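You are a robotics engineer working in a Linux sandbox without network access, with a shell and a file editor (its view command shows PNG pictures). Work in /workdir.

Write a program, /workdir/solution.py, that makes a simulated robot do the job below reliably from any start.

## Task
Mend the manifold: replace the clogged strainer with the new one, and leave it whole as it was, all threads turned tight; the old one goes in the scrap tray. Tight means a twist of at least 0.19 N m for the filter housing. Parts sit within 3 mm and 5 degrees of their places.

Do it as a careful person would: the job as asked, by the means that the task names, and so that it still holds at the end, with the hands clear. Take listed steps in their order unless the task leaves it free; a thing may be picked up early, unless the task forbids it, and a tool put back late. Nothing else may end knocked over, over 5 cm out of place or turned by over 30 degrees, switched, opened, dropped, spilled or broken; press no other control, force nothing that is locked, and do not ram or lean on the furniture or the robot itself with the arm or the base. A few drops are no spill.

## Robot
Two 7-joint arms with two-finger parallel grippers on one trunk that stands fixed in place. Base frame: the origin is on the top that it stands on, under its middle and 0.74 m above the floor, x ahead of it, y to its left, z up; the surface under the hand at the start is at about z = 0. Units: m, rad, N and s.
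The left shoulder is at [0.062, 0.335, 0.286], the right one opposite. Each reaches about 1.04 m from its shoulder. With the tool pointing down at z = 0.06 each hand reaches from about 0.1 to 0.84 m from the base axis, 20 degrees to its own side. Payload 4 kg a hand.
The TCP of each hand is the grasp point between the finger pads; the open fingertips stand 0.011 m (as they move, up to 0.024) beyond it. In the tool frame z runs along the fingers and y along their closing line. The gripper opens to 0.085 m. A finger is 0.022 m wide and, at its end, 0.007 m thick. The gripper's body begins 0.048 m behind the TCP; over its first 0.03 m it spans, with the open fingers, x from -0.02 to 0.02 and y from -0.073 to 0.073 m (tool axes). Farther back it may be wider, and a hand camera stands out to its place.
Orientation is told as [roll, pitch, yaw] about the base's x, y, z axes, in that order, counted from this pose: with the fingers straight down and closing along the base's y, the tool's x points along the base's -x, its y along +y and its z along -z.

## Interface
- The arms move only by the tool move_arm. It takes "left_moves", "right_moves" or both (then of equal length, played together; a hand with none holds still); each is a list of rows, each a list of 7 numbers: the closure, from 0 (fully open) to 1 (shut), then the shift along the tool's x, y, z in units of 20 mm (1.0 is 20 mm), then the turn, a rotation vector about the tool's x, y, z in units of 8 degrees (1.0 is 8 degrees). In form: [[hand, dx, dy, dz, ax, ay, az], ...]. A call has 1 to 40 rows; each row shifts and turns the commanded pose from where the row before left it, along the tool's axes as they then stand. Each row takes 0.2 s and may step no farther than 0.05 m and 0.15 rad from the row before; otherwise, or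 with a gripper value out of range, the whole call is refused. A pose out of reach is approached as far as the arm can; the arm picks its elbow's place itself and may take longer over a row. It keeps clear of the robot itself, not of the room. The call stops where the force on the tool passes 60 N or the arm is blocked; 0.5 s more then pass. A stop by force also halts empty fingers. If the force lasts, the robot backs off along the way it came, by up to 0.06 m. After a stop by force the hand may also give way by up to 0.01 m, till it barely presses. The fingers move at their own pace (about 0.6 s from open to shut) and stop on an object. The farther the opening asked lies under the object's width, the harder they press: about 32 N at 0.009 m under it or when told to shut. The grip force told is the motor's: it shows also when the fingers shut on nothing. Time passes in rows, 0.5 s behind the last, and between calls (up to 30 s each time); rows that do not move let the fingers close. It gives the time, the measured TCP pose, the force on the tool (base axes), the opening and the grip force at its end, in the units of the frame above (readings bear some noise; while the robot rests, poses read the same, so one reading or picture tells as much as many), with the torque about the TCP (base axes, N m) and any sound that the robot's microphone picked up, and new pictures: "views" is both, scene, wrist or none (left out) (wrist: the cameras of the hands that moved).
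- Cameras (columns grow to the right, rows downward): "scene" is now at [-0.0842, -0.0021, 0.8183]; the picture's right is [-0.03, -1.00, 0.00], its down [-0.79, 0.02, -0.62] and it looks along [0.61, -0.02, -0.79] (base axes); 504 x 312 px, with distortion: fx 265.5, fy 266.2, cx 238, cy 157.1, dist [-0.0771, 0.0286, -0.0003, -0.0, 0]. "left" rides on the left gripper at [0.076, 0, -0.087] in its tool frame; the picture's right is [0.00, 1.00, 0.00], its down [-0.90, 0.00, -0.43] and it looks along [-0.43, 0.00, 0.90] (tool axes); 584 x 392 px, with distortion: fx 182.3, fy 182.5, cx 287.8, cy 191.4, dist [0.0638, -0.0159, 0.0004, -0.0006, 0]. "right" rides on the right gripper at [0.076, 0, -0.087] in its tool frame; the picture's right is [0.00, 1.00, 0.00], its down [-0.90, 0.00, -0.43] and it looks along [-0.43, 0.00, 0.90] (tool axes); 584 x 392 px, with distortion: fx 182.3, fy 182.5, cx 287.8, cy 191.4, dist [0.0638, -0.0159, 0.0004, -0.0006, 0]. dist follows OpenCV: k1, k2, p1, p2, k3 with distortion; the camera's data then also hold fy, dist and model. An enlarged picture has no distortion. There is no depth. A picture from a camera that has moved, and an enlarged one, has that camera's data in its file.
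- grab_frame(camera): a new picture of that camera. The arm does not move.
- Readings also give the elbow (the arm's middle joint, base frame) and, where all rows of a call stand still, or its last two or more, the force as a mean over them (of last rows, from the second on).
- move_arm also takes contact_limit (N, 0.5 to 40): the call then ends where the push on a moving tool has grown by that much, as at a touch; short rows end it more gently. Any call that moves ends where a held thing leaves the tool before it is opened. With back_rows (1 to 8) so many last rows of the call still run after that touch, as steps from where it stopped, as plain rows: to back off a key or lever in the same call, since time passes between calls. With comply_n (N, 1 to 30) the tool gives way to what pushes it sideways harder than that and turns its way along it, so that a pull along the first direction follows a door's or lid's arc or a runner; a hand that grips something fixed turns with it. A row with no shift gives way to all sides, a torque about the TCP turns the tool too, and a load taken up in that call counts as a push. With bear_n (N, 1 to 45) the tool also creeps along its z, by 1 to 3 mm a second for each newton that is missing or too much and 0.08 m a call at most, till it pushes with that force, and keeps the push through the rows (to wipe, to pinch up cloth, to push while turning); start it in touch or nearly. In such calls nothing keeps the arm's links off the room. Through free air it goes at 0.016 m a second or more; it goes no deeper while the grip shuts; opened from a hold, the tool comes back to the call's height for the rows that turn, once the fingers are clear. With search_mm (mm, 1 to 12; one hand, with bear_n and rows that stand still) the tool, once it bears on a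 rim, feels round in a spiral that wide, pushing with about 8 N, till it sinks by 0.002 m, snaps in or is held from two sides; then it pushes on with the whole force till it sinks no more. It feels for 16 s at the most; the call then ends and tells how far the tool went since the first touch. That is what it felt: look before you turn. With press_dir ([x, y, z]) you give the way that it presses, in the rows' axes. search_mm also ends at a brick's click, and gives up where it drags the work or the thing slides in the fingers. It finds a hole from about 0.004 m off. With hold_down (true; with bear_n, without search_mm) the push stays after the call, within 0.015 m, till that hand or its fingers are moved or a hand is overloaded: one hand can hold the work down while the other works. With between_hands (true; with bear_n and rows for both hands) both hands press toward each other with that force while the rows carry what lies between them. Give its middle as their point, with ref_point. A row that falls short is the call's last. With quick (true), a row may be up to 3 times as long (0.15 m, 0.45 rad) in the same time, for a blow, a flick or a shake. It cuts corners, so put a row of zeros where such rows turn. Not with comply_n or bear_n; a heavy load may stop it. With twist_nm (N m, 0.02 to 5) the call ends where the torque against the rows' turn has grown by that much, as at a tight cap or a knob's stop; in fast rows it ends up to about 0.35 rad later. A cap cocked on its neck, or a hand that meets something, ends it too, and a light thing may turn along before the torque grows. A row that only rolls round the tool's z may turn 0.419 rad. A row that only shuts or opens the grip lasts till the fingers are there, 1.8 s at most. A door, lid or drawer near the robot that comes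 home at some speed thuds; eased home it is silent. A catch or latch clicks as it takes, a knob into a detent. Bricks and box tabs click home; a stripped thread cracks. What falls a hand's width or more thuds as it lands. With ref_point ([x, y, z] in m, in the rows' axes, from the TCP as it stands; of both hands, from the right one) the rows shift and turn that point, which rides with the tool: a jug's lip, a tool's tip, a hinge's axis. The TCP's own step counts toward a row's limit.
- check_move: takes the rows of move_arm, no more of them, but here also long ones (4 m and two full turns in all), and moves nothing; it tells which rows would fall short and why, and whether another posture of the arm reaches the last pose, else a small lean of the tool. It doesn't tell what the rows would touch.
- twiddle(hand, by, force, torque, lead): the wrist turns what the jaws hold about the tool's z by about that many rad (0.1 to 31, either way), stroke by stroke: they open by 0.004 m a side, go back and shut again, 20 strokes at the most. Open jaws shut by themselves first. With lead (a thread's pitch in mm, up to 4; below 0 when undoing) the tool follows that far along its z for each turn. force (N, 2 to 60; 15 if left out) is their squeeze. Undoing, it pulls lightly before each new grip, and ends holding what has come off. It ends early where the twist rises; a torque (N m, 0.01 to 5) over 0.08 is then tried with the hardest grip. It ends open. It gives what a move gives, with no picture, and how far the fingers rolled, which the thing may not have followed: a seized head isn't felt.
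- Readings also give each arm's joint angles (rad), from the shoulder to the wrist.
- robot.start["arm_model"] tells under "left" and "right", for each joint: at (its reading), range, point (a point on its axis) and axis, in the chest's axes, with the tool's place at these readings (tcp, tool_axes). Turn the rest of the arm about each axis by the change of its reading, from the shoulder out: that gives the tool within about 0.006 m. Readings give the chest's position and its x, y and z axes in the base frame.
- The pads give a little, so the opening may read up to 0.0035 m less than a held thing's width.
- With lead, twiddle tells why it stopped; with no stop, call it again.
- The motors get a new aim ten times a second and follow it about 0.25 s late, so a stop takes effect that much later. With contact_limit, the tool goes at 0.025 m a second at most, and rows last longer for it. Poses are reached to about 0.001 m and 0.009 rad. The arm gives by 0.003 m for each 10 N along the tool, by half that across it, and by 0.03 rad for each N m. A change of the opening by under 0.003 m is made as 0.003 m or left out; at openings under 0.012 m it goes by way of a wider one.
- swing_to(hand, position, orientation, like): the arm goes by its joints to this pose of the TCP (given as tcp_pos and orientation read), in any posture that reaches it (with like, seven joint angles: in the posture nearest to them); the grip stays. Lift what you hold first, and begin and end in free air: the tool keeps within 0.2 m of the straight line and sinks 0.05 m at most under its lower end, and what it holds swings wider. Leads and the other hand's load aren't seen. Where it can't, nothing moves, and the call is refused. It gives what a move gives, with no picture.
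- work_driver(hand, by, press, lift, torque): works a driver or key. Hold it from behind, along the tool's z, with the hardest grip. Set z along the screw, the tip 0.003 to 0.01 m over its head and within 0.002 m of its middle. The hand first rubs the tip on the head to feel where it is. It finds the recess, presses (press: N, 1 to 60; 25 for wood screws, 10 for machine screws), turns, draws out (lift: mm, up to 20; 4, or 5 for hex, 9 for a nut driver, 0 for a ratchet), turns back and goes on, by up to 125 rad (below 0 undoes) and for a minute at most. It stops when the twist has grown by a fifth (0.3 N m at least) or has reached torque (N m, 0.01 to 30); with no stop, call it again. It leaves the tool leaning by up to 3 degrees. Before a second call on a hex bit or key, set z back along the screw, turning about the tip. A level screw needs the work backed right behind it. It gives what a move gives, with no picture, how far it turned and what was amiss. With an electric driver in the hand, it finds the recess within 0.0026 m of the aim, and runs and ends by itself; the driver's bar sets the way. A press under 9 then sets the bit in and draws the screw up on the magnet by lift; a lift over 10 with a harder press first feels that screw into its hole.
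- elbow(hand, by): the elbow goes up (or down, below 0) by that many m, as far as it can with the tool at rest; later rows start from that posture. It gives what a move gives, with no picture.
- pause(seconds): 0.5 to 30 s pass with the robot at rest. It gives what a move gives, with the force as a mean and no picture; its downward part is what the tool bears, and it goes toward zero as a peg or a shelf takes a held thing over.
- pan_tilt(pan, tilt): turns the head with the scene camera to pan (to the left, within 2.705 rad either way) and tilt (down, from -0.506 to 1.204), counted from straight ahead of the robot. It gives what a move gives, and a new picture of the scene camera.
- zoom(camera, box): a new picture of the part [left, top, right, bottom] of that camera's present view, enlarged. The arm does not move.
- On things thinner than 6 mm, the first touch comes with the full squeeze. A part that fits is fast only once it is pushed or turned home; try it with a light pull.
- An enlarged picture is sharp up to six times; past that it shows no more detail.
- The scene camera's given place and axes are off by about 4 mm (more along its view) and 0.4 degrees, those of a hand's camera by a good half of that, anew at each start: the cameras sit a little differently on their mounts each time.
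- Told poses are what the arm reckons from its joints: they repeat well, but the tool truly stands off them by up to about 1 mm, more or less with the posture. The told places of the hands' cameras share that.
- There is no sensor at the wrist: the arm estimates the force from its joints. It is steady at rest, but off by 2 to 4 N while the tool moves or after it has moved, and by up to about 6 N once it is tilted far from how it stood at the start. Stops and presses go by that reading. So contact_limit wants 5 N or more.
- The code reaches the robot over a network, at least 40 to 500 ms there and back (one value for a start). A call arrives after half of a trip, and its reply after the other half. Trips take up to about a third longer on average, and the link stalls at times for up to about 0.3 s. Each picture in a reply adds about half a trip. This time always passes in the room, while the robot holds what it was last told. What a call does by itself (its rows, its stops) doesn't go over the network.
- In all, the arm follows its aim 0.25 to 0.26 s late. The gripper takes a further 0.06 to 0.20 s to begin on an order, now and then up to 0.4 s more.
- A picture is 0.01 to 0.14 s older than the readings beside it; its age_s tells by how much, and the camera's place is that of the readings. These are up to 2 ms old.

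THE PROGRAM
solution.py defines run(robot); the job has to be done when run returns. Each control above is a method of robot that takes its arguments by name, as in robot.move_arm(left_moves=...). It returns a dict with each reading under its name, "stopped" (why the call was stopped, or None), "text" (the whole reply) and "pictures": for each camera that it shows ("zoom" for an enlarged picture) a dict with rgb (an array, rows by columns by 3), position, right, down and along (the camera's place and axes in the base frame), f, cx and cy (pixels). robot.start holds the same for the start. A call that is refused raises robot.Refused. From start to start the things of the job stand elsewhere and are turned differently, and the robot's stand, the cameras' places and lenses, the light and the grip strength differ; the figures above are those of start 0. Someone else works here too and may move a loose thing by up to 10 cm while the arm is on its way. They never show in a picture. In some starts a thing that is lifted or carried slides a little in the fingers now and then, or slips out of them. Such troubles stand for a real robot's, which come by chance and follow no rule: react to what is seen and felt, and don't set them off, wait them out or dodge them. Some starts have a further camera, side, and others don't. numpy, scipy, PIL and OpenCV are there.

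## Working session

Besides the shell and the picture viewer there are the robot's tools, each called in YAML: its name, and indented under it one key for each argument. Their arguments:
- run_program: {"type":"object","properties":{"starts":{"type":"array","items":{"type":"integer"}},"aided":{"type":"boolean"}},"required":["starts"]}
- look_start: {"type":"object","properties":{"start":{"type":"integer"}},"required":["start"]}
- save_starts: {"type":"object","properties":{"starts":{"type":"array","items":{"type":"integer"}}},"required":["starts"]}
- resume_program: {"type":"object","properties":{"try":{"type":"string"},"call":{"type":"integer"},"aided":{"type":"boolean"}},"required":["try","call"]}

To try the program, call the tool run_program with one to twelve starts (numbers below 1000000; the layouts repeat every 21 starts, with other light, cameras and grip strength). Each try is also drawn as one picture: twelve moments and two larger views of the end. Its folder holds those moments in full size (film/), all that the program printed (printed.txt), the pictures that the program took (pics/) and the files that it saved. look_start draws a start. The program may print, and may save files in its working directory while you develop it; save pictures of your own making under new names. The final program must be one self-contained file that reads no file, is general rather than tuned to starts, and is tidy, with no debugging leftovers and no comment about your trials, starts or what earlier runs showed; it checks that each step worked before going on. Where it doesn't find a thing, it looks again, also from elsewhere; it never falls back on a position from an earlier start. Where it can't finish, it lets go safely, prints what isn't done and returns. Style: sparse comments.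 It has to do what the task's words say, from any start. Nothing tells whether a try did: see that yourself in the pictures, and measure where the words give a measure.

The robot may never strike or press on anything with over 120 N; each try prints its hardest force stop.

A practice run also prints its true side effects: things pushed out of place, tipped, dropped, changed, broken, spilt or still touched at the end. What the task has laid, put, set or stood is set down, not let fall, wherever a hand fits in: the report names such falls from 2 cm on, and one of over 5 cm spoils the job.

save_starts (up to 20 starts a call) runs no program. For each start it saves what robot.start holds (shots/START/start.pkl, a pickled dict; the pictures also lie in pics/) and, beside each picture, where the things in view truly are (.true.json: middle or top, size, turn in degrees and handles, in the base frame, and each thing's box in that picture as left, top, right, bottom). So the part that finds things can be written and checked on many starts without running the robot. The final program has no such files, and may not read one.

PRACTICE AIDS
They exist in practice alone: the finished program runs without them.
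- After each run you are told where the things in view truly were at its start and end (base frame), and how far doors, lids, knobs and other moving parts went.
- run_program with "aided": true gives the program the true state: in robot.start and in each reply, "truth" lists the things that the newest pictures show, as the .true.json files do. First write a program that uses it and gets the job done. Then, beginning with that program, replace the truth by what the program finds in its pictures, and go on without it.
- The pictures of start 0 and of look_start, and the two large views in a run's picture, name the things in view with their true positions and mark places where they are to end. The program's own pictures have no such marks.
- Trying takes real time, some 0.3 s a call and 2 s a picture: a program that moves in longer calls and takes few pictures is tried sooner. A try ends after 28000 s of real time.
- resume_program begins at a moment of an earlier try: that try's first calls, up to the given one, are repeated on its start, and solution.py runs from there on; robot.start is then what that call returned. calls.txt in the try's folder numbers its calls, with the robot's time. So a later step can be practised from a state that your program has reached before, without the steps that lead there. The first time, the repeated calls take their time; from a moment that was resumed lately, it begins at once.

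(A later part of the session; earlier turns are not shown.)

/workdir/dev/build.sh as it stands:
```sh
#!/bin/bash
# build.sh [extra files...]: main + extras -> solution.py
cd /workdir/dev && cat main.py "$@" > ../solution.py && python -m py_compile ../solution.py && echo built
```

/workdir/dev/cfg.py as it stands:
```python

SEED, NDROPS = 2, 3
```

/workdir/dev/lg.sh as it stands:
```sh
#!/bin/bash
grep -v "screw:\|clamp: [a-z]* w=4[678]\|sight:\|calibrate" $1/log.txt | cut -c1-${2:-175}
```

run_program:
  starts: [46,47,48,49,50,51,52,53,54,55,56,57]

```text
start 46: the program ran to its end; ended at 723 s after 376 calls; force stops 0; side effects: none; picture: runs/025_start46/film.png
truly, at the start (base frame, m): new strainer middle [0.515, 0.207, 0.046], turned -92.0 degrees; filter housing middle [0.53, 0.0, 0.114], turned 90.0 degrees; manifold scrap top [0.55, -0.24, 0.022], turned 90.0 degrees; scrap tray middle [0.55, -0.24, 0.033], turned 90.0 degrees; sprayer manifold middle [0.53, 0.0, 0.082], turned 90.0 degrees; sprayer filter board middle [0.49, 0.0, 0.016], turned 90.0 degrees; leaflet middle [0.188, 0.006, 0.133], turned 86.0 degrees
truly, at the end (base frame, m): new strainer middle [0.531, 0.001, 0.108], turned -92.0 degrees; filter housing middle [0.531, 0.001, 0.114], turned -97.0 degrees; clogged strainer middle [0.551, -0.24, 0.05], turned 90.0 degrees; manifold scrap top [0.55, -0.24, 0.022], turned 90.0 degrees; scrap tray middle [0.55, -0.24, 0.033], turned 90.0 degrees; sprayer manifold middle [0.531, 0.001, 0.082], turned 90.0 degrees
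722 the manifold is mended

start 47: the program ran to its end; ended at 602 s after 320 calls; force stops 0; side effects: none; picture: runs/025_start47/film.png
truly, at the start (base frame, m): new strainer middle [0.643, 0.199, 0.046], turned 27.0 degrees; filter housing middle [0.53, 0.0, 0.114], turned 90.0 degrees; manifold scrap top [0.55, -0.24, 0.022], turned 90.0 degrees; scrap tray middle [0.55, -0.24, 0.033], turned 90.0 degrees; sprayer manifold middle [0.53, 0.0, 0.082], turned 90.0 degrees; sprayer filter board middle [0.49, 0.0, 0.016], turned 90.0 degrees; leaflet middle [0.177, 0.002, 0.133], turned 90.0 degrees
truly, at the end (base frame, m): new strainer middle [0.529, 0.0, 0.108], turned 26.0 degrees; filter housing middle [0.53, 0.0, 0.114], turned -92.0 degrees; clogged strainer middle [0.55, -0.241, 0.05], turned 90.0 degrees; manifold scrap top [0.55, -0.24, 0.022], turned 90.0 degrees; scrap tray middle [0.55, -0.24, 0.033], turned 90.0 degrees; sprayer manifold middle [0.53, 0.0, 0.082], turned 90.0 degrees
602 the manifold is mended

start 48: the program ran to its end; ended at 585 s after 342 calls; force stops 0; side effects: none; picture: runs/025_start48/film.png
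truly, at the start (base frame, m): new strainer middle [0.504, 0.162, 0.046], turned 5.0 degrees; filter housing middle [0.53, 0.0, 0.114], turned 90.0 degrees; manifold scrap top [0.55, -0.24, 0.022], turned 90.0 degrees; scrap tray middle [0.55, -0.24, 0.033], turned 90.0 degrees; sprayer manifold middle [0.53, 0.0, 0.082], turned 90.0 degrees; sprayer filter board middle [0.49, 0.0, 0.016], turned 90.0 degrees; leaflet middle [0.196, 0.016, 0.133], turned 91.0 degrees
truly, at the end (base frame, m): new strainer middle [0.53, 0.001, 0.108], turned 4.0 degrees; filter housing middle [0.53, 0.0, 0.114], turned -97.0 degrees; clogged strainer middle [0.55, -0.239, 0.05], turned 76.0 degrees; manifold scrap top [0.55, -0.24, 0.022], turned 90.0 degrees; scrap tray middle [0.55, -0.24, 0.033], turned 90.0 degrees; sprayer manifold middle [0.53, 0.0, 0.082], turned 89.0 degrees
585 the manifold is mended

start 49: the program ran to its end; ended at 674 s after 368 calls; force stops 0; side effects: none; picture: runs/025_start49/film.png
truly, at the start (base frame, m): new strainer middle [0.473, 0.12, 0.046], turned 141.0 degrees; filter housing middle [0.53, 0.0, 0.114], turned 90.0 degrees; manifold scrap top [0.55, -0.24, 0.022], turned 90.0 degrees; sprayer manifold middle [0.53, 0.0, 0.082], turned 90.0 degrees; sprayer filter board middle [0.49, 0.0, 0.016], turned 90.0 degrees; leaflet middle [0.189, 0.035, 0.133], turned 85.0 degrees; scrap tray middle [0.55, -0.24, 0.033], turned 90.0 degrees
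truly, at the end (base frame, m): new strainer middle [0.53, 0.0, 0.108], turned 140.0 degrees; filter housing middle [0.53, 0.0, 0.114], turned -96.0 degrees; clogged strainer middle [0.549, -0.242, 0.05], turned 90.0 degrees; manifold scrap top [0.55, -0.24, 0.022], turned 90.0 degrees; scrap tray middle [0.55, -0.24, 0.033], turned 90.0 degrees; sprayer manifold middle [0.53, 0.0, 0.082], turned 90.0 degrees
366 trying again: the retainer is not where it was
674 the manifold is mended

start 50: the program ran to its end; ended at 733 s after 397 calls; force stops 0; side effects: none; picture: runs/025_start50/film.png
truly, at the start (base frame, m): new strainer middle [0.592, 0.205, 0.046], turned -34.0 degrees; filter housing middle [0.53, 0.0, 0.114], turned 90.0 degrees; manifold scrap top [0.55, -0.24, 0.022], turned 90.0 degrees; scrap tray middle [0.55, -0.24, 0.033], turned 90.0 degrees; leaflet middle [0.163, -0.008, 0.133], turned 91.0 degrees; sprayer manifold middle [0.53, 0.0, 0.082], turned 90.0 degrees; sprayer filter board middle [0.49, 0.0, 0.016], turned 90.0 degrees
truly, at the end (base frame, m): new strainer middle [0.53, -0.001, 0.108], turned -34.0 degrees; filter housing middle [0.53, -0.001, 0.114], turned -96.0 degrees; clogged strainer middle [0.55, -0.243, 0.05], turned 90.0 degrees; manifold scrap top [0.55, -0.24, 0.022], turned 90.0 degrees; scrap tray middle [0.55, -0.24, 0.033], turned 90.0 degrees; sprayer manifold middle [0.53, -0.001, 0.082], turned 90.0 degrees
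733 the manifold is mended

start 51: the program ran to its end; ended at 646 s after 313 calls; force stops 0; side effects: none; picture: runs/025_start51/film.png
truly, at the start (base frame, m): new strainer middle [0.441, 0.106, 0.046], turned -177.0 degrees; filter housing middle [0.53, 0.0, 0.114], turned 90.0 degrees; manifold scrap top [0.55, -0.24, 0.022], turned 90.0 degrees; leaflet middle [0.198, 0.046, 0.133], turned 90.0 degrees; scrap tray middle [0.55, -0.24, 0.033], turned 90.0 degrees; sprayer manifold middle [0.53, 0.0, 0.082], turned 90.0 degrees; sprayer filter board middle [0.49, 0.0, 0.016], turned 90.0 degrees
truly, at the end (base frame, m): new strainer middle [0.53, 0.0, 0.108], turned -177.0 degrees; filter housing middle [0.53, 0.0, 0.114], turned -97.0 degrees; clogged strainer middle [0.551, -0.243, 0.05], turned 90.0 degrees; manifold scrap top [0.55, -0.24, 0.022], turned 90.0 degrees; scrap tray middle [0.55, -0.24, 0.033], turned 90.0 degrees; sprayer manifold middle [0.53, 0.0, 0.082], turned 90.0 degrees
646 the manifold is mended

start 52: the program ran to its end; ended at 669 s after 404 calls; force stops 0; side effects: none; picture: runs/025_start52/film.png
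truly, at the start (base frame, m): new strainer middle [0.466, 0.222, 0.046], turned -55.0 degrees; filter housing middle [0.53, 0.0, 0.114], turned 90.0 degrees; manifold scrap top [0.55, -0.24, 0.022], turned 90.0 degrees; scrap tray middle [0.55, -0.24, 0.033], turned 90.0 degrees; sprayer manifold middle [0.53, 0.0, 0.082], turned 90.0 degrees; sprayer filter board middle [0.49, 0.0, 0.016], turned 90.0 degrees; leaflet middle [0.169, 0.039, 0.133], turned 92.0 degrees
truly, at the end (base frame, m): new strainer middle [0.53, -0.001, 0.108], turned -55.0 degrees; filter housing middle [0.53, 0.0, 0.114], turned -97.0 degrees; clogged strainer middle [0.549, -0.242, 0.05], turned 90.0 degrees; manifold scrap top [0.55, -0.24, 0.022], turned 90.0 degrees; scrap tray middle [0.55, -0.24, 0.033], turned 90.0 degrees; sprayer manifold middle [0.53, 0.0, 0.082], turned 90.0 degrees
669 the manifold is mended

start 53: the program ran to its end; ended at 620 s after 378 calls; force stops 0; side effects: none; picture: runs/025_start53/film.png
truly, at the start (base frame, m): new strainer middle [0.432, 0.083, 0.046], turned -34.0 degrees; filter housing middle [0.53, 0.0, 0.114], turned 90.0 degrees; manifold scrap top [0.55, -0.24, 0.022], turned 90.0 degrees; leaflet middle [0.186, -0.045, 0.133], turned 86.0 degrees; sprayer manifold middle [0.53, 0.0, 0.082], turned 90.0 degrees; sprayer filter board middle [0.49, 0.0, 0.016], turned 90.0 degrees; scrap tray middle [0.55, -0.24, 0.033], turned 90.0 degrees
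truly, at the end (base frame, m): new strainer middle [0.531, 0.001, 0.108], turned -34.0 degrees; filter housing middle [0.531, 0.001, 0.114], turned -110.0 degrees; clogged strainer middle [0.551, -0.241, 0.05], turned 90.0 degrees; manifold scrap top [0.55, -0.24, 0.022], turned 90.0 degrees; scrap tray middle [0.55, -0.24, 0.033], turned 90.0 degrees; sprayer manifold middle [0.531, 0.001, 0.082], turned 90.0 degrees
333 trying again: the retainer is not where it was
620 the manifold is mended

start 54: the program ran to its end; ended at 628 s after 321 calls; force stops 0; side effects: none; picture: runs/025_start54/film.png
truly, at the start (base frame, m): new strainer middle [0.649, 0.138, 0.046], turned -123.0 degrees; filter housing middle [0.53, 0.0, 0.114], turned 90.0 degrees; manifold scrap top [0.55, -0.24, 0.022], turned 90.0 degrees; sprayer manifold middle [0.53, 0.0, 0.082], turned 90.0 degrees; sprayer filter board middle [0.49, 0.0, 0.016], turned 90.0 degrees; leaflet middle [0.182, 0.019, 0.133], turned 87.0 degrees; scrap tray middle [0.55, -0.24, 0.033], turned 90.0 degrees
truly, at the end (base frame, m): new strainer middle [0.529, 0.0, 0.108], turned -124.0 degrees; filter housing middle [0.53, 0.0, 0.114], turned 90.0 degrees; clogged strainer middle [0.55, -0.241, 0.05], turned 90.0 degrees; manifold scrap top [0.55, -0.24, 0.022], turned 90.0 degrees; scrap tray middle [0.55, -0.24, 0.033], turned 90.0 degrees; sprayer manifold middle [0.53, 0.0, 0.082], turned 89.0 degrees
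628 the manifold is mended

start 55: the program ran to its end; ended at 698 s after 371 calls; force stops 0; side effects: none; picture: runs/025_start55/film.png
truly, at the start (base frame, m): new strainer middle [0.498, 0.24, 0.046], turned 132.0 degrees; filter housing middle [0.53, 0.0, 0.114], turned 90.0 degrees; manifold scrap top [0.55, -0.24, 0.022], turned 90.0 degrees; scrap tray middle [0.55, -0.24, 0.033], turned 90.0 degrees; leaflet middle [0.164, 0.05, 0.133], turned 90.0 degrees; sprayer manifold middle [0.53, 0.0, 0.082], turned 90.0 degrees; sprayer filter board middle [0.49, 0.0, 0.016], turned 90.0 degrees
truly, at the end (base frame, m): new strainer middle [0.53, 0.001, 0.108], turned 132.0 degrees; filter housing middle [0.53, 0.0, 0.114], turned 89.0 degrees; clogged strainer middle [0.551, -0.24, 0.05], turned 90.0 degrees; manifold scrap top [0.55, -0.24, 0.022], turned 90.0 degrees; scrap tray middle [0.55, -0.24, 0.033], turned 90.0 degrees; sprayer manifold middle [0.53, 0.0, 0.082], turned 89.0 degrees
698 the manifold is mended

start 56: the program ran to its end; ended at 713 s after 385 calls; force stops 0; side effects: none; picture: runs/025_start56/film.png
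truly, at the start (base frame, m): new strainer middle [0.526, 0.133, 0.046], turned -174.0 degrees; filter housing middle [0.53, 0.0, 0.114], turned 90.0 degrees; manifold scrap top [0.55, -0.24, 0.022], turned 90.0 degrees; sprayer manifold middle [0.53, 0.0, 0.082], turned 90.0 degrees; sprayer filter board middle [0.49, 0.0, 0.016], turned 90.0 degrees; scrap tray middle [0.55, -0.24, 0.033], turned 90.0 degrees; leaflet middle [0.176, -0.045, 0.133], turned 91.0 degrees
truly, at the end (base frame, m): new strainer middle [0.53, 0.001, 0.108], turned -174.0 degrees; filter housing middle [0.53, 0.0, 0.114], turned 90.0 degrees; clogged strainer middle [0.55, -0.241, 0.05], turned 72.0 degrees; manifold scrap top [0.55, -0.24, 0.022], turned 90.0 degrees; scrap tray middle [0.55, -0.24, 0.033], turned 90.0 degrees; sprayer manifold middle [0.53, 0.0, 0.082], turned 89.0 degrees
712 the manifold is mended

start 57: the program ran to its end; ended at 680 s after 316 calls; force stops 0; side effects: none; picture: runs/025_start57/film.png
truly, at the start (base frame, m): new strainer middle [0.497, 0.198, 0.046], turned -126.0 degrees; filter housing middle [0.53, 0.0, 0.114], turned 90.0 degrees; manifold scrap top [0.55, -0.24, 0.022], turned 90.0 degrees; scrap tray middle [0.55, -0.24, 0.033], turned 90.0 degrees; sprayer manifold middle [0.53, 0.0, 0.082], turned 90.0 degrees; sprayer filter board middle [0.49, 0.0, 0.016], turned 90.0 degrees; leaflet middle [0.195, 0.049, 0.133], turned 90.0 degrees
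truly, at the end (base frame, m): new strainer middle [0.53, 0.001, 0.108], turned -126.0 degrees; filter housing middle [0.53, 0.001, 0.114], turned -96.0 degrees; clogged strainer middle [0.55, -0.24, 0.05], turned 90.0 degrees; manifold scrap top [0.55, -0.24, 0.022], turned 90.0 degrees; scrap tray middle [0.55, -0.24, 0.033], turned 90.0 degrees; sprayer manifold middle [0.53, 0.001, 0.082], turned 90.0 degrees
680 the manifold is mended
```

```bash
cd /workdir; for r in runs/025_*; do echo "== $r $(grep -c SLID $r/log.txt) slid, $(grep -c UNSURE $r/log.txt) unsure, snap: $(grep -c 'BEAR.*snap' $r/log.txt) $(grep -o 'snd=[a-z]*' $r/log.txt | tail -1)"; grep "glide: twist\|snug" $r/log.txt | awk '{printf "%s ", $2=="snug:" ? "["$3"]\n" : $4}'; done; grep -h "screw:\|tug:\|snug:\|SLID\|feel: True" runs/025_start53/log.txt | cut -c1-150
```

```text
== runs/025_start46 0 slid, 0 unsure, snap: 1 snd=popsnap
-0.02 -0.12 -0.14 -0.11 -0.11 -0.02 -0.07 -0.07 -0.06 -0.15 -0.06 -0.22 0.01 0.04 0.10 0.09 0.08 0.05 0.04 0.10 0.00 -0.15 -0.16 -0.03 [False]
 -0.01 -0.16 -0.21 -0.16 -0.21 -0.16 -0.16 -0.14 -0.10 -0.22 -0.09 -0.06 0.20 0.26 0.16 0.14 0.23 0.31 0.17 0.14 -0.02 0.08 0.54 0.54 0.44 [True]
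 == runs/025_start47 0 slid, 0 unsure, snap: 1 snd=popsnap
0.03 0.13 0.10 0.07 -0.01 0.11 0.11 0.12 0.23 0.02 -0.01 0.13 0.48 0.40 0.46 0.64 0.47 0.50 0.27 0.46 0.84 0.95 [True]
 == runs/025_start48 0 slid, 0 unsure, snap: 1 snd=popsnap
-0.02 0.11 0.07 0.06 0.12 0.12 -0.01 -0.14 0.05 0.03 0.14 0.01 0.34 0.34 0.35 0.55 0.47 0.42 0.46 0.19 0.02 0.40 0.73 0.76 [True]
 == runs/025_start49 0 slid, 0 unsure, snap: 1 snd=popsnap
0.03 0.08 0.09 0.00 -0.19 -0.02 0.07 0.04 0.05 0.04 -0.05 0.26 0.09 0.00 -0.10 -0.08 0.05 0.26 0.08 0.01 -0.20 -0.07 -0.13 0.10 [False]
 -0.01 -0.02 -0.09 -0.17 0.26 0.03 0.02 0.01 0.11 0.09 0.07 0.11 0.62 0.86 0.49 [True]
 == runs/025_start50 0 slid, 0 unsure, snap: 1 snd=popsnap
-0.21 -0.16 -0.01 0.05 -0.15 -0.13 -0.19 -0.09 -0.21 -0.17 -0.18 -0.23 -0.30 -0.21 -0.17 -0.18 -0.17 -0.10 -0.03 -0.05 -0.12 -0.09 -0.03 -0.05 -0.02 0.02 0.02 0.01 0.05 0.11 0.06 0.06 0.02 0.07 -0.09 -0.07 -0.07 -0.02 0.03 0.04 0.07 0.01 0.06 0.06 -0.10 -0.04 [False]
 -0.07 -0.23 -0.05 -0.05 -0.09 -0.03 -0.23 0.01 0.01 -0.21 -0.09 -0.06 0.16 0.24 0.04 0.10 -0.09 -0.06 0.10 0.19 0.26 0.25 0.67 0.72 [True]
 == runs/025_start51 0 slid, 0 unsure, snap: 1 snd=popsnap
0.06 0.13 0.06 0.03 0.05 0.00 0.03 -0.02 -0.11 -0.07 -0.02 0.00 0.39 0.34 0.73 0.58 0.58 [True]
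 == runs/025_start52 0 slid, 0 unsure, snap: 1 snd=popsnap
-0.07 0.08 -0.05 0.04 -0.06 -0.05 0.08 0.07 -0.02 0.20 0.22 0.08 0.19 0.09 0.09 0.04 0.04 0.00 -0.06 0.00 -0.06 0.14 0.11 0.12 [False]
 0.04 0.08 0.10 -0.05 -0.02 0.06 0.15 0.10 0.10 -0.01 0.08 0.16 0.00 0.01 -0.04 -0.08 -0.06 0.10 0.15 0.07 0.04 0.11 0.12 0.06 [False]
 0.02 -0.02 0.03 -0.08 0.06 0.06 0.14 0.00 -0.09 0.00 -0.01 0.12 0.32 0.28 0.32 0.33 0.54 0.34 0.23 0.21 0.09 0.18 0.55 0.55 0.44 0.43 0.30 [True]
 == runs/025_start53 0 slid, 0 unsure, snap: 1 snd=popsnap
0.04 -0.03 0.01 -0.07 0.12 0.00 0.20 0.20 0.12 0.05 0.07 0.00 -0.01 0.12 -0.03 -0.04 0.08 -0.06 0.15 -0.02 -0.03 0.20 0.12 -0.06 [False]
 0.02 -0.06 0.04 -0.01 -0.13 -0.14 0.02 0.22 -0.01 0.05 0.24 0.03 0.15 0.28 0.46 0.36 0.40 0.51 0.29 0.52 0.60 0.48 0.34 0.37 0.37 0.16 0.15 [True]
 == runs/025_start54 1 slid, 0 unsure, snap: 1 snd=popsnap
0.03 0.15 0.05 0.05 0.07 0.08 0.05 0.11 0.05 0.13 0.05 0.07 0.43 0.37 0.40 0.55 0.52 0.41 0.55 0.83 1.17 [True]
 == runs/025_start55 0 slid, 0 unsure, snap: 1 snd=popsnap
0.06 -0.03 0.00 0.05 -0.09 -0.04 -0.04 -0.03 0.02 -0.29 -0.11 -0.16 -0.11 -0.28 -0.17 -0.19 -0.19 0.19 0.11 0.15 0.05 0.02 0.03 -0.08 0.05 0.07 0.04 -0.06 [False]
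 -0.04 0.05 -0.08 0.10 -0.07 -0.13 0.06 -0.19 -0.12 0.02 -0.11 0.09 0.32 0.27 0.38 0.35 0.27 0.16 0.29 0.64 0.90 [True]
 == runs/025_start56 0 slid, 0 unsure, snap: 1 snd=popsnap
-0.12 -0.14 -0.15 -0.03 0.01 0.00 0.11 0.07 -0.06 0.06 0.08 0.06 0.00 0.10 0.06 -0.06 -0.09 -0.13 -0.02 -0.01 0.03 -0.06 -0.10 0.03 [False]
 -0.12 -0.07 -0.03 0.14 -0.02 0.09 0.03 -0.05 -0.06 0.01 -0.07 0.00 -0.03 0.07 0.03 0.07 0.15 0.09 0.13 0.00 -0.07 -0.07 -0.08 -0.13 [False]
 0.09 0.03 -0.05 -0.14 0.03 0.13 -0.11 -0.12 0.07 0.03 -0.09 -0.01 0.05 0.12 0.19 0.31 0.21 0.26 0.28 0.39 0.67 0.72 [True]
 == runs/025_start57 0 slid, 0 unsure, snap: 1 snd=popsnap
0.07 0.03 0.13 -0.01 0.09 0.10 0.07 0.16 0.00 0.09 0.11 0.10 0.66 0.68 0.67 [True]
   81.1 screw: False 3.14 yaw -0.29 pos [530.3  -0.3 144.2] F=[-0.6, 0.0, -0.4] Tz=0.00
  95.5 screw: False 3.14 yaw -0.29 pos [529.9   0.2 144.8] F=[-2.3, -0.7, 0.5] Tz=-0.08
 111.2 screw: False 3.14 yaw -0.29 pos [529.9   0.2 145.9] F=[-4.0, 0.8, -0.7] Tz=-0.12
 125.6 screw: False 3.14 yaw -0.30 pos [530.4  -0.2 148.1] F=[1.1, 1.6, -3.0] Tz=-0.03
 140.0 screw: False 3.14 yaw -0.30 pos [530.3   0.  149. ] F=[-3.0, 0.0, -1.8] Tz=0.01
 143.1 tug: False pos [530.3  -0.1 149. ] F=[-3.4, 0.2, -4.0]
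 161.0 screw: False 3.14 yaw -0.29 pos [529.5   0.1 150.7] F=[-2.7, 3.3, -0.1] Tz=-0.08
 164.1 tug: False pos [529.6   0.  150.7] F=[-2.0, 3.4, -0.1]
 177.6 screw: False 3.14 yaw -0.30 pos [531.   -0.7 153.2] F=[0.9, 0.9, -1.6] Tz=-0.03
 179.2 tug: True pos [530.8  -0.7 156.4] F=[0.6, 0.5, -4.2]
 199.8 feel: True pos [400.8 -79.5  94. ] foot 17.6 F=[1.0, 0.1, 0.9] snd=
 233.1 feel: True pos [ 422.6 -209.5   44. ] foot 17.8 F=[0.2, -0.2, 1.4] snd=pop
 272.8 feel: True pos [ 551.4 -241.5   75.9] foot 22.1 F=[1.8, 1.0, 0.8] snd=pop
 316.9 feel: True pos [531.3   0.4 133.8] foot 79.9 F=[-1.5, -0.7, 2.5] snd=pop
 369.3 feel: True pos [531.   -0.2 163.1] foot 136.6 F=[0.1, -0.4, 1.7] snd=pop
 379.1 feel: True pos [530.7   0.5 177.1] foot None F=[1.3, 0.0, 1.2] snd=pop
 422.2 feel: True pos [531.3   0.8 151.4] foot 75.6 F=[2.5, -0.8, 0.5] snd=popsnap
 441.4 screw: False -3.14 yaw -3.44 pos [530.4   0.3 151.3] F=[-0.4, -2.6, -0.1] Tz=0.00
 460.7 screw: False -3.14 yaw -3.44 pos [530.1   0.4 148.8] F=[-1.1, 1.3, 0.1] Tz=-0.06
 484.9 screw: True -3.14 yaw -2.92 pos [530.    0.2 148. ] F=[-0.1, 0.8, 0.2] Tz=-0.12
 517.3 snug: False
 532.1 screw: False -3.14 yaw -3.45 pos [530.7   0.3 146.5] F=[-2.7, -2.5, 0.3] Tz=0.11
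 554.8 screw: False -3.14 yaw -3.44 pos [530.5   0.3 145.3] F=[-1.4, -2.2, 0.5] Tz=0.16
 574.9 screw: True -3.14 yaw -3.43 pos [530.1   0.6 143.7] F=[1.3, -1.5, 0.8] Tz=0.20
 610.7 snug: True
```

```bash
cd /workdir; echo "SEED, NDROPS = 7, 2" > dev/cfg.py; dev/build.sh debug.py cfg.py stress.py
```

```text
built
```

run_program:
  starts: [1,2,4,6,10,13,15,17,27,30,31,33]
  aided: true

```text
start 1: the program ran to its end; ended at 625 s after 329 calls; force stops 0; side effects: manifold worn was dropped, not set down; picture: runs/026_start1/film.png
truly, at the start (base frame, m): new strainer middle [0.502, 0.15, 0.046], turned -81.0 degrees; filter housing middle [0.53, 0.0, 0.114], turned 90.0 degrees; manifold scrap top [0.55, -0.24, 0.022], turned 90.0 degrees; leaflet middle [0.183, -0.018, 0.133], turned 88.0 degrees; sprayer manifold middle [0.53, 0.0, 0.082], turned 90.0 degrees; sprayer filter board middle [0.49, 0.0, 0.016], turned 90.0 degrees; scrap tray middle [0.55, -0.24, 0.033], turned 90.0 degrees
truly, at the end (base frame, m): new strainer middle [0.53, 0.001, 0.108], turned -80.0 degrees; filter retainer middle [0.53, 0.0, 0.144], turned 90.0 degrees; filter housing middle [0.322, 0.136, 0.042], turned 122.0 degrees; clogged strainer middle [0.551, -0.24, 0.035], turned 1.0 degrees; manifold scrap top [0.55, -0.24, 0.022], turned 90.0 degrees; scrap tray middle [0.55, -0.24, 0.033], turned 90.0 degrees; sprayer manifold middle [0.53, 0.0, 0.082], turned 90.0 degrees
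0 STRESS plan {'clogged strainer': 0.26928167775486844, 'housing': 0.509636247515009}
315 STRESS drop clogged strainer [ 568.5 -190.6  194.2]
319 trying again: the clogged strainer slipped out of the fingers
518 STRESS drop housing [497.3 -21.8 218.2]
522 trying again: the housing slipped out of the fingers
621 could not screw the housing tight: the housing was not found
625 not done: screw the housing tight

start 2: the program ran to its end; ended at 526 s after 387 calls; force stops 0; side effects: none; picture: runs/026_start2/film.png
truly, at the start (base frame, m): new strainer middle [0.532, 0.249, 0.046], turned 96.0 degrees; filter housing middle [0.53, 0.0, 0.114], turned 90.0 degrees; manifold scrap top [0.55, -0.24, 0.022], turned 90.0 degrees; leaflet middle [0.178, -0.016, 0.133], turned 87.0 degrees; sprayer manifold middle [0.53, 0.0, 0.082], turned 90.0 degrees; sprayer filter board middle [0.49, 0.0, 0.016], turned 90.0 degrees; scrap tray middle [0.55, -0.24, 0.033], turned 90.0 degrees
truly, at the end (base frame, m): new strainer middle [0.532, 0.249, 0.046], turned 96.0 degrees; filter retainer middle [0.439, -0.28, 0.026], turned -165.0 degrees; filter housing middle [0.402, -0.092, 0.066], turned -96.0 degrees; clogged strainer middle [0.53, 0.001, 0.108], turned 90.0 degrees; manifold scrap top [0.55, -0.24, 0.022], turned 90.0 degrees; scrap tray middle [0.55, -0.24, 0.033], turned 90.0 degrees; sprayer manifold middle [0.53, 0.0, 0.082], turned 90.0 degrees
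0 STRESS plan {'retainer': 0.02470091567023121, 'housing': 0.2632039092366384}
226 STRESS drop retainer [527.9  -2.6 173.7]
229 trying again: the retainer slipped out of the fingers
369 trying again: the retainer is not where it was
523 could not take off the retainer: the retainer would not stand
526 not done: take off the retainer; put the clogged strainer in the tray; fit the new strainer; press the retainer home; screw the housing tight

start 4: the program ran to its end; ended at 848 s after 530 calls; force stops 0; side effects: none; picture: runs/026_start4/film.png
truly, at the start (base frame, m): new strainer middle [0.515, 0.207, 0.046], turned -92.0 degrees; filter housing middle [0.53, 0.0, 0.114], turned 90.0 degrees; manifold scrap top [0.55, -0.24, 0.022], turned 90.0 degrees; scrap tray middle [0.55, -0.24, 0.033], turned 90.0 degrees; sprayer manifold middle [0.53, 0.0, 0.082], turned 90.0 degrees; sprayer filter board middle [0.49, 0.0, 0.016], turned 90.0 degrees; leaflet middle [0.188, 0.006, 0.133], turned 86.0 degrees
truly, at the end (base frame, m): new strainer middle [0.53, 0.0, 0.108], turned -92.0 degrees; filter housing middle [0.53, 0.001, 0.114], turned -80.0 degrees; clogged strainer middle [0.55, -0.241, 0.05], turned 79.0 degrees; manifold scrap top [0.55, -0.24, 0.022], turned 90.0 degrees; scrap tray middle [0.55, -0.24, 0.033], turned 90.0 degrees; sprayer manifold middle [0.53, 0.001, 0.082], turned 90.0 degrees
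0 STRESS plan {'housing': 0.46116605484255174, 'retainer': 0.39915291332540426}
340 trying again: the retainer is not where it was
363 STRESS drop retainer [ 479.5 -132.   169.7]
366 trying again: the retainer slipped out of the fingers
445 STRESS drop housing [459.6 -49.  217.9]
448 trying again: the housing slipped out of the fingers
473 trying again: the housing has slid to the fingertips
474 trying again: the housing slipped out of the fingers
509 trying again: the housing slipped out of the fingers
848 the manifold is mended

start 6: the program ran to its end; ended at 853 s after 586 calls; force stops 0; side effects: manifold worn on the floor; manifold worn was dropped, not set down; picture: runs/026_start6/film.png
truly, at the start (base frame, m): new strainer middle [0.504, 0.162, 0.046], turned 5.0 degrees; filter housing middle [0.53, 0.0, 0.114], turned 90.0 degrees; manifold scrap top [0.55, -0.24, 0.022], turned 90.0 degrees; scrap tray middle [0.55, -0.24, 0.033], turned 90.0 degrees; sprayer manifold middle [0.53, 0.0, 0.082], turned 90.0 degrees; sprayer filter board middle [0.49, 0.0, 0.016], turned 90.0 degrees; leaflet middle [0.196, 0.016, 0.133], turned 91.0 degrees
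truly, at the end (base frame, m): new strainer middle [0.53, 0.001, 0.108], turned 4.0 degrees; filter housing middle [0.53, 0.001, 0.114], turned 90.0 degrees; manifold scrap top [0.55, -0.24, 0.022], turned 90.0 degrees; scrap tray middle [0.55, -0.24, 0.033], turned 90.0 degrees; sprayer manifold middle [0.53, 0.001, 0.082], turned 89.0 degrees
0 STRESS plan {'clogged strainer': 0.09483652040918117, 'retainer': 0.5233404062277813}
242 STRESS drop clogged strainer [533.7 -18.3 194.1]
245 trying again: the clogged strainer slipped out of the fingers
339 trying again: the clogged strainer is not where it was
467 could not put the clogged strainer in the tray: the clogged strainer was not found
534 STRESS drop retainer [487.6 -72.6 175.4]
536 trying again: the retainer slipped out of the fingers
852 not done: put the clogged strainer in the tray

start 10: the program ran to its end; ended at 827 s after 515 calls; force stops 0; side effects: none; picture: runs/026_start10/film.png
truly, at the start (base frame, m): new strainer middle [0.466, 0.222, 0.046], turned -55.0 degrees; filter housing middle [0.53, 0.0, 0.114], turned 90.0 degrees; manifold scrap top [0.55, -0.24, 0.022], turned 90.0 degrees; scrap tray middle [0.55, -0.24, 0.033], turned 90.0 degrees; sprayer manifold middle [0.53, 0.0, 0.082], turned 90.0 degrees; leaflet middle [0.169, 0.039, 0.133], turned 92.0 degrees; sprayer filter board middle [0.49, 0.0, 0.016], turned 90.0 degrees
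truly, at the end (base frame, m): new strainer middle [0.53, 0.001, 0.108], turned -48.0 degrees; filter housing middle [0.53, 0.001, 0.114], turned -97.0 degrees; clogged strainer middle [0.551, -0.24, 0.035], turned 100.0 degrees; manifold scrap top [0.55, -0.24, 0.022], turned 90.0 degrees; scrap tray middle [0.55, -0.24, 0.033], turned 90.0 degrees; sprayer manifold middle [0.53, 0.001, 0.082], turned 90.0 degrees
0 STRESS plan {'new strainer': 0.13662401597627166, 'clogged strainer': 0.24593933544950972}
189 trying again: the housing slipped out of the fingers
322 STRESS drop clogged strainer [ 564.8 -168.4  192.4]
326 trying again: the clogged strainer slipped out of the fingers
388 STRESS drop new strainer [466.1 222.6 182.5]
392 trying again: the new strainer slipped out of the fingers
827 the manifold is mended

start 13: the program ran to its end; ended at 751 s after 468 calls; force stops 0; side effects: none; picture: runs/026_start13/film.png
truly, at the start (base frame, m): new strainer middle [0.498, 0.24, 0.046], turned 132.0 degrees; filter housing middle [0.53, 0.0, 0.114], turned 90.0 degrees; manifold scrap top [0.55, -0.24, 0.022], turned 90.0 degrees; scrap tray middle [0.55, -0.24, 0.033], turned 90.0 degrees; sprayer manifold middle [0.53, 0.0, 0.082], turned 90.0 degrees; sprayer filter board middle [0.49, 0.0, 0.016], turned 90.0 degrees; leaflet middle [0.164, 0.05, 0.133], turned 90.0 degrees
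truly, at the end (base frame, m): new strainer middle [0.53, 0.0, 0.108], turned 133.0 degrees; filter housing middle [0.529, 0.0, 0.114], turned -96.0 degrees; clogged strainer middle [0.55, -0.241, 0.05], turned 90.0 degrees; manifold scrap top [0.55, -0.24, 0.022], turned 90.0 degrees; scrap tray middle [0.55, -0.24, 0.033], turned 90.0 degrees; sprayer manifold middle [0.529, 0.0, 0.082], turned 90.0 degrees
0 STRESS plan {'clogged strainer': 0.04298623988039923, 'retainer': 0.18612230917844505}
233 STRESS drop retainer [ 455.2 -149.7  174. ]
236 trying again: the retainer slipped out of the fingers
261 STRESS drop clogged strainer [529.2   0.7 162.8]
264 trying again: the clogged strainer slipped out of the fingers
751 the manifold is mended

start 15: the program ran to its end; ended at 750 s after 389 calls; force stops 0; side effects: none; picture: runs/026_start15/film.png
truly, at the start (base frame, m): new strainer middle [0.497, 0.198, 0.046], turned -126.0 degrees; filter housing middle [0.53, 0.0, 0.114], turned 90.0 degrees; manifold scrap top [0.55, -0.24, 0.022], turned 90.0 degrees; leaflet middle [0.195, 0.049, 0.133], turned 90.0 degrees; sprayer manifold middle [0.53, 0.0, 0.082], turned 90.0 degrees; sprayer filter board middle [0.49, 0.0, 0.016], turned 90.0 degrees; scrap tray middle [0.55, -0.24, 0.033], turned 90.0 degrees
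truly, at the end (base frame, m): new strainer middle [0.53, 0.001, 0.108], turned -136.0 degrees; filter housing middle [0.53, 0.0, 0.114], turned -95.0 degrees; clogged strainer middle [0.549, -0.236, 0.035], turned 178.0 degrees; manifold scrap top [0.548, -0.239, 0.022], turned 90.0 degrees; scrap tray middle [0.548, -0.239, 0.033], turned 90.0 degrees; sprayer manifold middle [0.53, 0.0, 0.082], turned 89.0 degrees
0 STRESS plan {'new strainer': 0.15641574423789462, 'clogged strainer': 0.2540379217255306}
288 STRESS drop clogged strainer [ 565.8 -177.   192.8]
293 trying again: the clogged strainer slipped out of the fingers
319 trying again: something is in the way of the fingers at the clogged strainer
412 STRESS drop new strainer [498.9 189.1 193.9]
415 trying again: the new strainer slipped out of the fingers
750 the manifold is mended

start 17: the program ran to its end; ended at 836 s after 483 calls; force stops 0; side effects: none; picture: runs/026_start17/film.png
truly, at the start (base frame, m): new strainer middle [0.621, 0.177, 0.046], turned 135.0 degrees; filter housing middle [0.53, 0.0, 0.114], turned 90.0 degrees; manifold scrap top [0.55, -0.24, 0.022], turned 90.0 degrees; sprayer manifold middle [0.53, 0.0, 0.082], turned 90.0 degrees; sprayer filter board middle [0.49, 0.0, 0.016], turned 90.0 degrees; leaflet middle [0.18, 0.007, 0.133], turned 95.0 degrees; scrap tray middle [0.55, -0.24, 0.033], turned 90.0 degrees
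truly, at the end (base frame, m): new strainer middle [0.53, 0.0, 0.108], turned 134.0 degrees; filter housing middle [0.53, 0.0, 0.114], turned -98.0 degrees; clogged strainer middle [0.55, -0.241, 0.05], turned 90.0 degrees; manifold scrap top [0.55, -0.24, 0.022], turned 90.0 degrees; scrap tray middle [0.55, -0.24, 0.033], turned 90.0 degrees; sprayer manifold middle [0.53, 0.0, 0.082], turned 90.0 degrees
0 STRESS plan {'retainer': 0.1362147473607763, 'housing': 0.0601504617781638}
201 STRESS drop housing [529.2  -0.1 201. ]
205 trying again: the housing slipped out of the fingers
319 STRESS drop retainer [ 476.8 -104.3  173.4]
323 trying again: the retainer slipped out of the fingers
477 trying again: the retainer is not where it was
836 the manifold is mended

start 27: the program ran to its end; ended at 723 s after 477 calls; force stops 0; side effects: none; picture: runs/026_start27/film.png
truly, at the start (base frame, m): new strainer middle [0.504, 0.162, 0.046], turned 5.0 degrees; filter housing middle [0.53, 0.0, 0.114], turned 90.0 degrees; manifold scrap top [0.55, -0.24, 0.022], turned 90.0 degrees; sprayer manifold middle [0.53, 0.0, 0.082], turned 90.0 degrees; leaflet middle [0.196, 0.016, 0.133], turned 91.0 degrees; sprayer filter board middle [0.49, 0.0, 0.016], turned 90.0 degrees; scrap tray middle [0.55, -0.24, 0.033], turned 90.0 degrees
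truly, at the end (base frame, m): new strainer middle [0.53, 0.0, 0.108], turned 5.0 degrees; filter housing middle [0.404, 0.169, 0.066], turned 128.0 degrees; manifold scrap top [0.385, -0.071, 0.044], turned 138.0 degrees; scrap tray middle [0.385, -0.071, 0.033], turned 138.0 degrees; sprayer manifold middle [0.53, 0.0, 0.082], turned 90.0 degrees
0 STRESS plan {'clogged strainer': 0.15400376506262484, 'housing': 0.1200866990460465}
183 STRESS drop housing [496.2 -18.4 221.1]
187 trying again: the housing slipped out of the fingers
350 STRESS drop clogged strainer [544.4 -78.  193.1]
353 trying again: the clogged strainer slipped out of the fingers
466 trying again: the clogged strainer is not in the tray
527 trying again: the clogged strainer is not where it was
628 could not put the clogged strainer in the tray: the clogged strainer was not found
719 could not press the retainer home: the retainer was not found
723 not done: put the clogged strainer in the tray; press the retainer home; screw the housing tight

start 30: the program ran to its end; ended at 911 s after 483 calls; force stops 0; side effects: none; picture: runs/026_start30/film.png
truly, at the start (base frame, m): new strainer middle [0.441, 0.106, 0.046], turned -177.0 degrees; filter housing middle [0.53, 0.0, 0.114], turned 90.0 degrees; manifold scrap top [0.55, -0.24, 0.022], turned 90.0 degrees; scrap tray middle [0.55, -0.24, 0.033], turned 90.0 degrees; sprayer manifold middle [0.53, 0.0, 0.082], turned 90.0 degrees; leaflet middle [0.198, 0.046, 0.133], turned 90.0 degrees; sprayer filter board middle [0.49, 0.0, 0.016], turned 90.0 degrees
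truly, at the end (base frame, m): new strainer middle [0.53, 0.0, 0.108], turned 120.0 degrees; filter housing middle [0.53, 0.0, 0.114], turned -96.0 degrees; clogged strainer middle [0.55, -0.239, 0.05], turned 95.0 degrees; manifold scrap top [0.55, -0.24, 0.022], turned 90.0 degrees; scrap tray middle [0.55, -0.24, 0.033], turned 90.0 degrees; sprayer manifold middle [0.53, 0.0, 0.082], turned 89.0 degrees
0 STRESS plan {'new strainer': 0.24074842862464071, 'clogged strainer': 0.160659976395626}
308 STRESS drop clogged strainer [545.5 -84.6 193.8]
312 trying again: the clogged strainer slipped out of the fingers
392 STRESS drop new strainer [499.8  36.7 193.9]
396 trying again: the new strainer slipped out of the fingers
910 the manifold is mended

start 31: the program ran to its end; ended at 661 s after 402 calls; force stops 0; side effects: none; picture: runs/026_start31/film.png
truly, at the start (base frame, m): new strainer middle [0.466, 0.222, 0.046], turned -55.0 degrees; filter housing middle [0.53, 0.0, 0.114], turned 90.0 degrees; manifold scrap top [0.55, -0.24, 0.022], turned 90.0 degrees; scrap tray middle [0.55, -0.24, 0.033], turned 90.0 degrees; sprayer manifold middle [0.53, 0.0, 0.082], turned 90.0 degrees; sprayer filter board middle [0.49, 0.0, 0.016], turned 90.0 degrees; leaflet middle [0.169, 0.039, 0.133], turned 92.0 degrees
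truly, at the end (base frame, m): new strainer middle [0.53, 0.001, 0.108], turned -54.0 degrees; filter housing middle [0.53, 0.001, 0.114], turned -97.0 degrees; clogged strainer middle [0.551, -0.241, 0.05], turned 90.0 degrees; manifold scrap top [0.55, -0.24, 0.022], turned 90.0 degrees; scrap tray middle [0.55, -0.24, 0.033], turned 90.0 degrees; sprayer manifold middle [0.53, 0.001, 0.082], turned 90.0 degrees
0 STRESS plan {'clogged strainer': 0.024212506451633798, 'retainer': 0.284835915713166}
264 STRESS drop clogged strainer [530.   -0.2 144. ]
268 trying again: the clogged strainer slipped out of the fingers
378 STRESS drop retainer [ 420.9 -210.6   54.1]
382 trying again: the retainer slipped out of the fingers
661 the manifold is mended

start 33: the program ran to its end; ended at 733 s after 425 calls; force stops 0; side effects: none; picture: runs/026_start33/film.png
truly, at the start (base frame, m): new strainer middle [0.649, 0.138, 0.046], turned -123.0 degrees; filter housing middle [0.53, 0.0, 0.114], turned 90.0 degrees; manifold scrap top [0.55, -0.24, 0.022], turned 90.0 degrees; sprayer manifold middle [0.53, 0.0, 0.082], turned 90.0 degrees; sprayer filter board middle [0.49, 0.0, 0.016], turned 90.0 degrees; leaflet middle [0.182, 0.019, 0.133], turned 87.0 degrees; scrap tray middle [0.55, -0.24, 0.033], turned 90.0 degrees
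truly, at the end (base frame, m): new strainer middle [0.529, 0.001, 0.108], turned -128.0 degrees; filter housing middle [0.53, 0.0, 0.114], turned -22.0 degrees; clogged strainer middle [0.55, -0.241, 0.05], turned 99.0 degrees; manifold scrap top [0.55, -0.24, 0.022], turned 90.0 degrees; scrap tray middle [0.55, -0.24, 0.033], turned 90.0 degrees; sprayer manifold middle [0.53, 0.0, 0.082], turned 90.0 degrees
0 STRESS plan {'new strainer': 0.1119586535483722, 'housing': 0.17452556689044138}
202 STRESS drop housing [450.9 -55.4 218.2]
206 trying again: the housing slipped out of the fingers
388 STRESS drop new strainer [649.2 137.7 157.4]
392 trying again: the new strainer slipped out of the fingers
470 trying again: the retainer slipped out of the fingers
733 the manifold is mended
```

```bash
cd /workdir; dev/lg.sh runs/026_start27 200 | sed -n '/STRESS drop clogged/,$p' | head -70
```

```text
STRESS drop clogged strainer [544.4 -78.  193.1]
trying again: the clogged strainer slipped out of the fingers
 360.6 study: True clogged strainer c=[ 595.6 -139.1   30.8] ax=[-0.91, 0.41, -0.0] guess [544.4 -78.   30.8] q=0.84 #38 | err [-0.4  0.9 -0.2] tilt 90
 360.6 best_grip: tcp [ 595.6 -139.1   40.8] ang [   0.     0.  -114.5] w 55 m 26
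 369.4 confirm: True clogged strainer c=[ 595.  -139.5   30.8] ax=[-0.91, 0.41, 0.0] q=0.66 #39 | err [-1.   0.5 -0.2] tilt 90
 375.5 clamp: right w=55.1 gf=39 load=[ 0.  -0.   9.8] F=[1.1, -2.3, 1.3]
 378.4 check_hold: SLID last fit [-7.3 -0.1 17.5] tilt 89.7 model [-7.1 -0.  17.3] q=0.85 #40 | err [-3.5 -5.9 -8. ] tilt 90
 379.9 check_hold: ok last fit [-7.5 -0.2 17.6] tilt 89.7 model [-7.1 -0.  17.3] q=0.89 #41 | err [-3.8 -6.2 -7.8] tilt 89
 382.1 check_hold: ok last fit [-6.2 -0.1 16.6] tilt 89.7 model [-7.1 -0.  17.3] q=0.90 #42 | err [-3.7 -5.9 -7.9] tilt 90
 383.7 check_hold: ok last fit [-6.2 -0.1 16.4] tilt 89.7 model [-7.1 -0.  17.3] q=0.90 #43 | err [-3.6 -5.7 -8. ] tilt 90
 385.3 check_hold: ok last fit [-7.  -0.1 17. ] tilt 89.7 model [-7.1 -0.  17.3] q=0.93 #44 | err [-4.2 -5.7 -7.8] tilt 89
 395.5 glide: stop pos [ 553.8 -229.3   44.7] F=[-1.5, -1.8, 2.4]
 396.8 glide: stop pos [ 553.9 -229.2   44.7] F=[-1.3, -1.5, 2.9]
 396.8 feel: True pos [ 553.9 -229.2   44.7] foot 14.5 F=[-1.3, -1.5, 2.9] snd=thudpopthud
 400.6 confirm: False clogged strainer c=[ 551.  -235.7   34.8] ax=[-0.91, 0.41, 0.0] q=0.00 #45
 407.9 study: False clogged strainer c=[ 551.  -235.7   34.8] ax=[-0.91, 0.41, 0.0] guess [ 551.  -235.7   30.8] q=0.22 #47
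 421.0 study: False clogged strainer c=[ 551.  -235.7   34.8] ax=[-0.91, 0.41, 0.0] guess [537.7  48.1  30.8] q=0.39 #49
 429.5 study: False clogged strainer c=[ 551.  -235.7   34.8] ax=[-0.91, 0.41, 0.0] guess [399.  188.   30.8] q=0.39 #49
 433.8 study: False clogged strainer c=[ 551.  -235.7   34.8] ax=[-0.91, 0.41, 0.0] guess [483.4  67.3  30.8] q=0.22 #51
 447.4 study: False clogged strainer c=[ 551.  -235.7   34.8] ax=[-0.91, 0.41, 0.0] guess [258.1 146.8  30.8] q=0.42 #53
 458.0 study: False clogged strainer c=[ 551.  -235.7   34.8] ax=[-0.91, 0.41, 0.0] guess [665.9 -75.1  30.8] q=0.21 #55
 465.6 study: True clogged strainer c=[509.3  -9.3  89. ] ax=[-0.04, -0.91, 0.41] guess [550.2 -15.5  30.8] q=0.53 #57
trying again: the clogged strainer is not in the tray
 470.3 study: False clogged strainer c=[509.3  -9.3  89. ] ax=[-0.04, -0.91, 0.41] guess [509.3  -9.3  30.8] q=0.53 #57
 481.8 study: False clogged strainer c=[509.3  -9.3  89. ] ax=[-0.04, -0.91, 0.41] guess [537.6  48.1  30.8] q=0.40 #59
 490.1 study: False clogged strainer c=[509.3  -9.3  89. ] ax=[-0.04, -0.91, 0.41] guess [398.6 188.3  30.8] q=0.40 #59
 501.6 study: False clogged strainer c=[509.3  -9.3  89. ] ax=[-0.04, -0.91, 0.41] guess [258.4 146.9  30.8] q=0.41 #61
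 512.3 study: False clogged strainer c=[509.3  -9.3  89. ] ax=[-0.04, -0.91, 0.41] guess [665.8 -76.   30.8] q=0.35 #63
 519.9 study: True clogged strainer c=[508.2  -6.5  99.1] ax=[-0.03, -0.97, 0.24] guess [547.5 -14.9  30.8] q=0.52 #65
 519.9 best_grip: tcp [507.8 -19.9 116.4] ang [  0.    0.  -91.9] w 26 m 26
 527.2 confirm: False clogged strainer c=[508.2  -6.5  99.1] ax=[-0.03, -0.97, 0.24] q=0.40 #66
trying again: the clogged strainer is not where it was
 535.5 study: False clogged strainer c=[508.2  -6.5  99.1] ax=[-0.03, -0.97, 0.24] guess [508.2  -6.5  30.8] q=0.40 #66
 549.4 study: False clogged strainer c=[508.2  -6.5  99.1] ax=[-0.03, -0.97, 0.24] guess [398.7 188.3  30.8] q=0.31 #68
 559.7 study: False clogged strainer c=[508.2  -6.5  99.1] ax=[-0.03, -0.97, 0.24] guess [ 450.7 -380.4   30.8] q=0.36 #70
 566.1 study: False clogged strainer c=[508.2  -6.5  99.1] ax=[-0.03, -0.97, 0.24] guess [412.  139.   30.8] q=0.36 #70
 574.5 study: False clogged strainer c=[508.2  -6.5  99.1] ax=[-0.03, -0.97, 0.24] guess [667.2 -75.4  30.8] q=0.69 #72
 579.7 study: False clogged strainer c=[508.2  -6.5  99.1] ax=[-0.03, -0.97, 0.24] guess [519.4   9.2  30.8] q=0.69 #72
 585.0 study: False clogged strainer c=[508.2  -6.5  99.1] ax=[-0.03, -0.97, 0.24] guess [554.7  -8.2  30.8] q=0.31 #74
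 594.5 study: False clogged strainer c=[508.2  -6.5  99.1] ax=[-0.03, -0.97, 0.24] guess [532.   63.7  30.8] q=0.43 #76
 607.9 study: False clogged strainer c=[508.2  -6.5  99.1] ax=[-0.03, -0.97, 0.24] guess [ 453.7 -379.6   30.8] q=0.36 #78
 613.9 study: False clogged strainer c=[508.2  -6.5  99.1] ax=[-0.03, -0.97, 0.24] guess [ 666.2 -144.9   30.8] q=0.69 #80
 627.9 study: False clogged strainer c=[508.2  -6.5  99.1] ax=[-0.03, -0.97, 0.24] guess [ 665.7 -104.4   30.8] q=0.70 #82
could not put the clogged strainer in the tray: the clogged strainer was not found
 636.3 study: True new strainer c=[504.5 162.6  45.5] ax=[0.0, -0.0, 1.0] guess [504.5 162.8  30.8] q=0.81 #84 | err [ 0.5  0.6 -0.5] tilt 0
 636.3 best_grip: tcp [504.5 162.6  71.6] ang [0. 0. 0.] w 26 m 26
 641.6 confirm: True new strainer c=[504.3 162.6  45.5] ax=[0.0, 0.0, 1.0] q=0.97 #85 | err [ 0.3  0.6 -0.5] tilt 0
 648.3 clamp: left w=26.1 gf=39 load=[-0.4  0.  25.8] F=[1.6, -0.2, -1.9]
 651.8 check_hold: ok last fit [-1.6 -0.1 27.7] tilt 1.0 model [-0.4  0.  25.8] q=1.10 #86 | err [ 0.9  0.5 -0.5] tilt 0
 654.8 check_hold: ok last fit [-1.4  0.1 28. ] tilt 1.3 model [-0.4  0.  25.8] q=1.06 #87 | err [ 1.4  0.2 -0.7] tilt 0
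 654.8 track_manifold: [530.4   0.9  26. ] q=0.79 #88
 658.0 feel: False pos [530.    1.1 204.1] foot 150.8 F=[-1.1, -1.1, -0.4] snd=thudpopthud
 658.0 check_hold: ok last fit [-1.3 -0.3 27.6] tilt 1.3 model [-0.4  0.  25.8] q=1.07 #89 | err [ 0.4  1.1 -0.7] tilt 0
 666.9 glide: stop pos [529.9   1.  133.1] F=[-0.2, 0.0, -2.0]
 668.4 glide: stop pos [529.9   0.9 133.1] F=[0.2, 0.0, -2.0]
 668.4 feel: True pos [529.9   0.9 133.1] foot 79.8 F=[0.2, 0.0, -2.0] snd=thudpopthud
 672.5 confirm: True new strainer c=[530.4   0.8 107.2] ax=[0.0, 0.0, 1.0] q=1.00 #90 | err [ 0.4  0.8 -0.8] tilt 0
done: fit the new strainer
 679.5 study: False retainer c=[399.5 -69.8  26. ] ax=[0.0, 0.0, 1.0] guess [399.5 -69.8  30. ] q=1.00 #90
could not press the retainer home: the retainer was not found
not done: put the clogged strainer in the tray; press the retainer home; screw the housing tight
```

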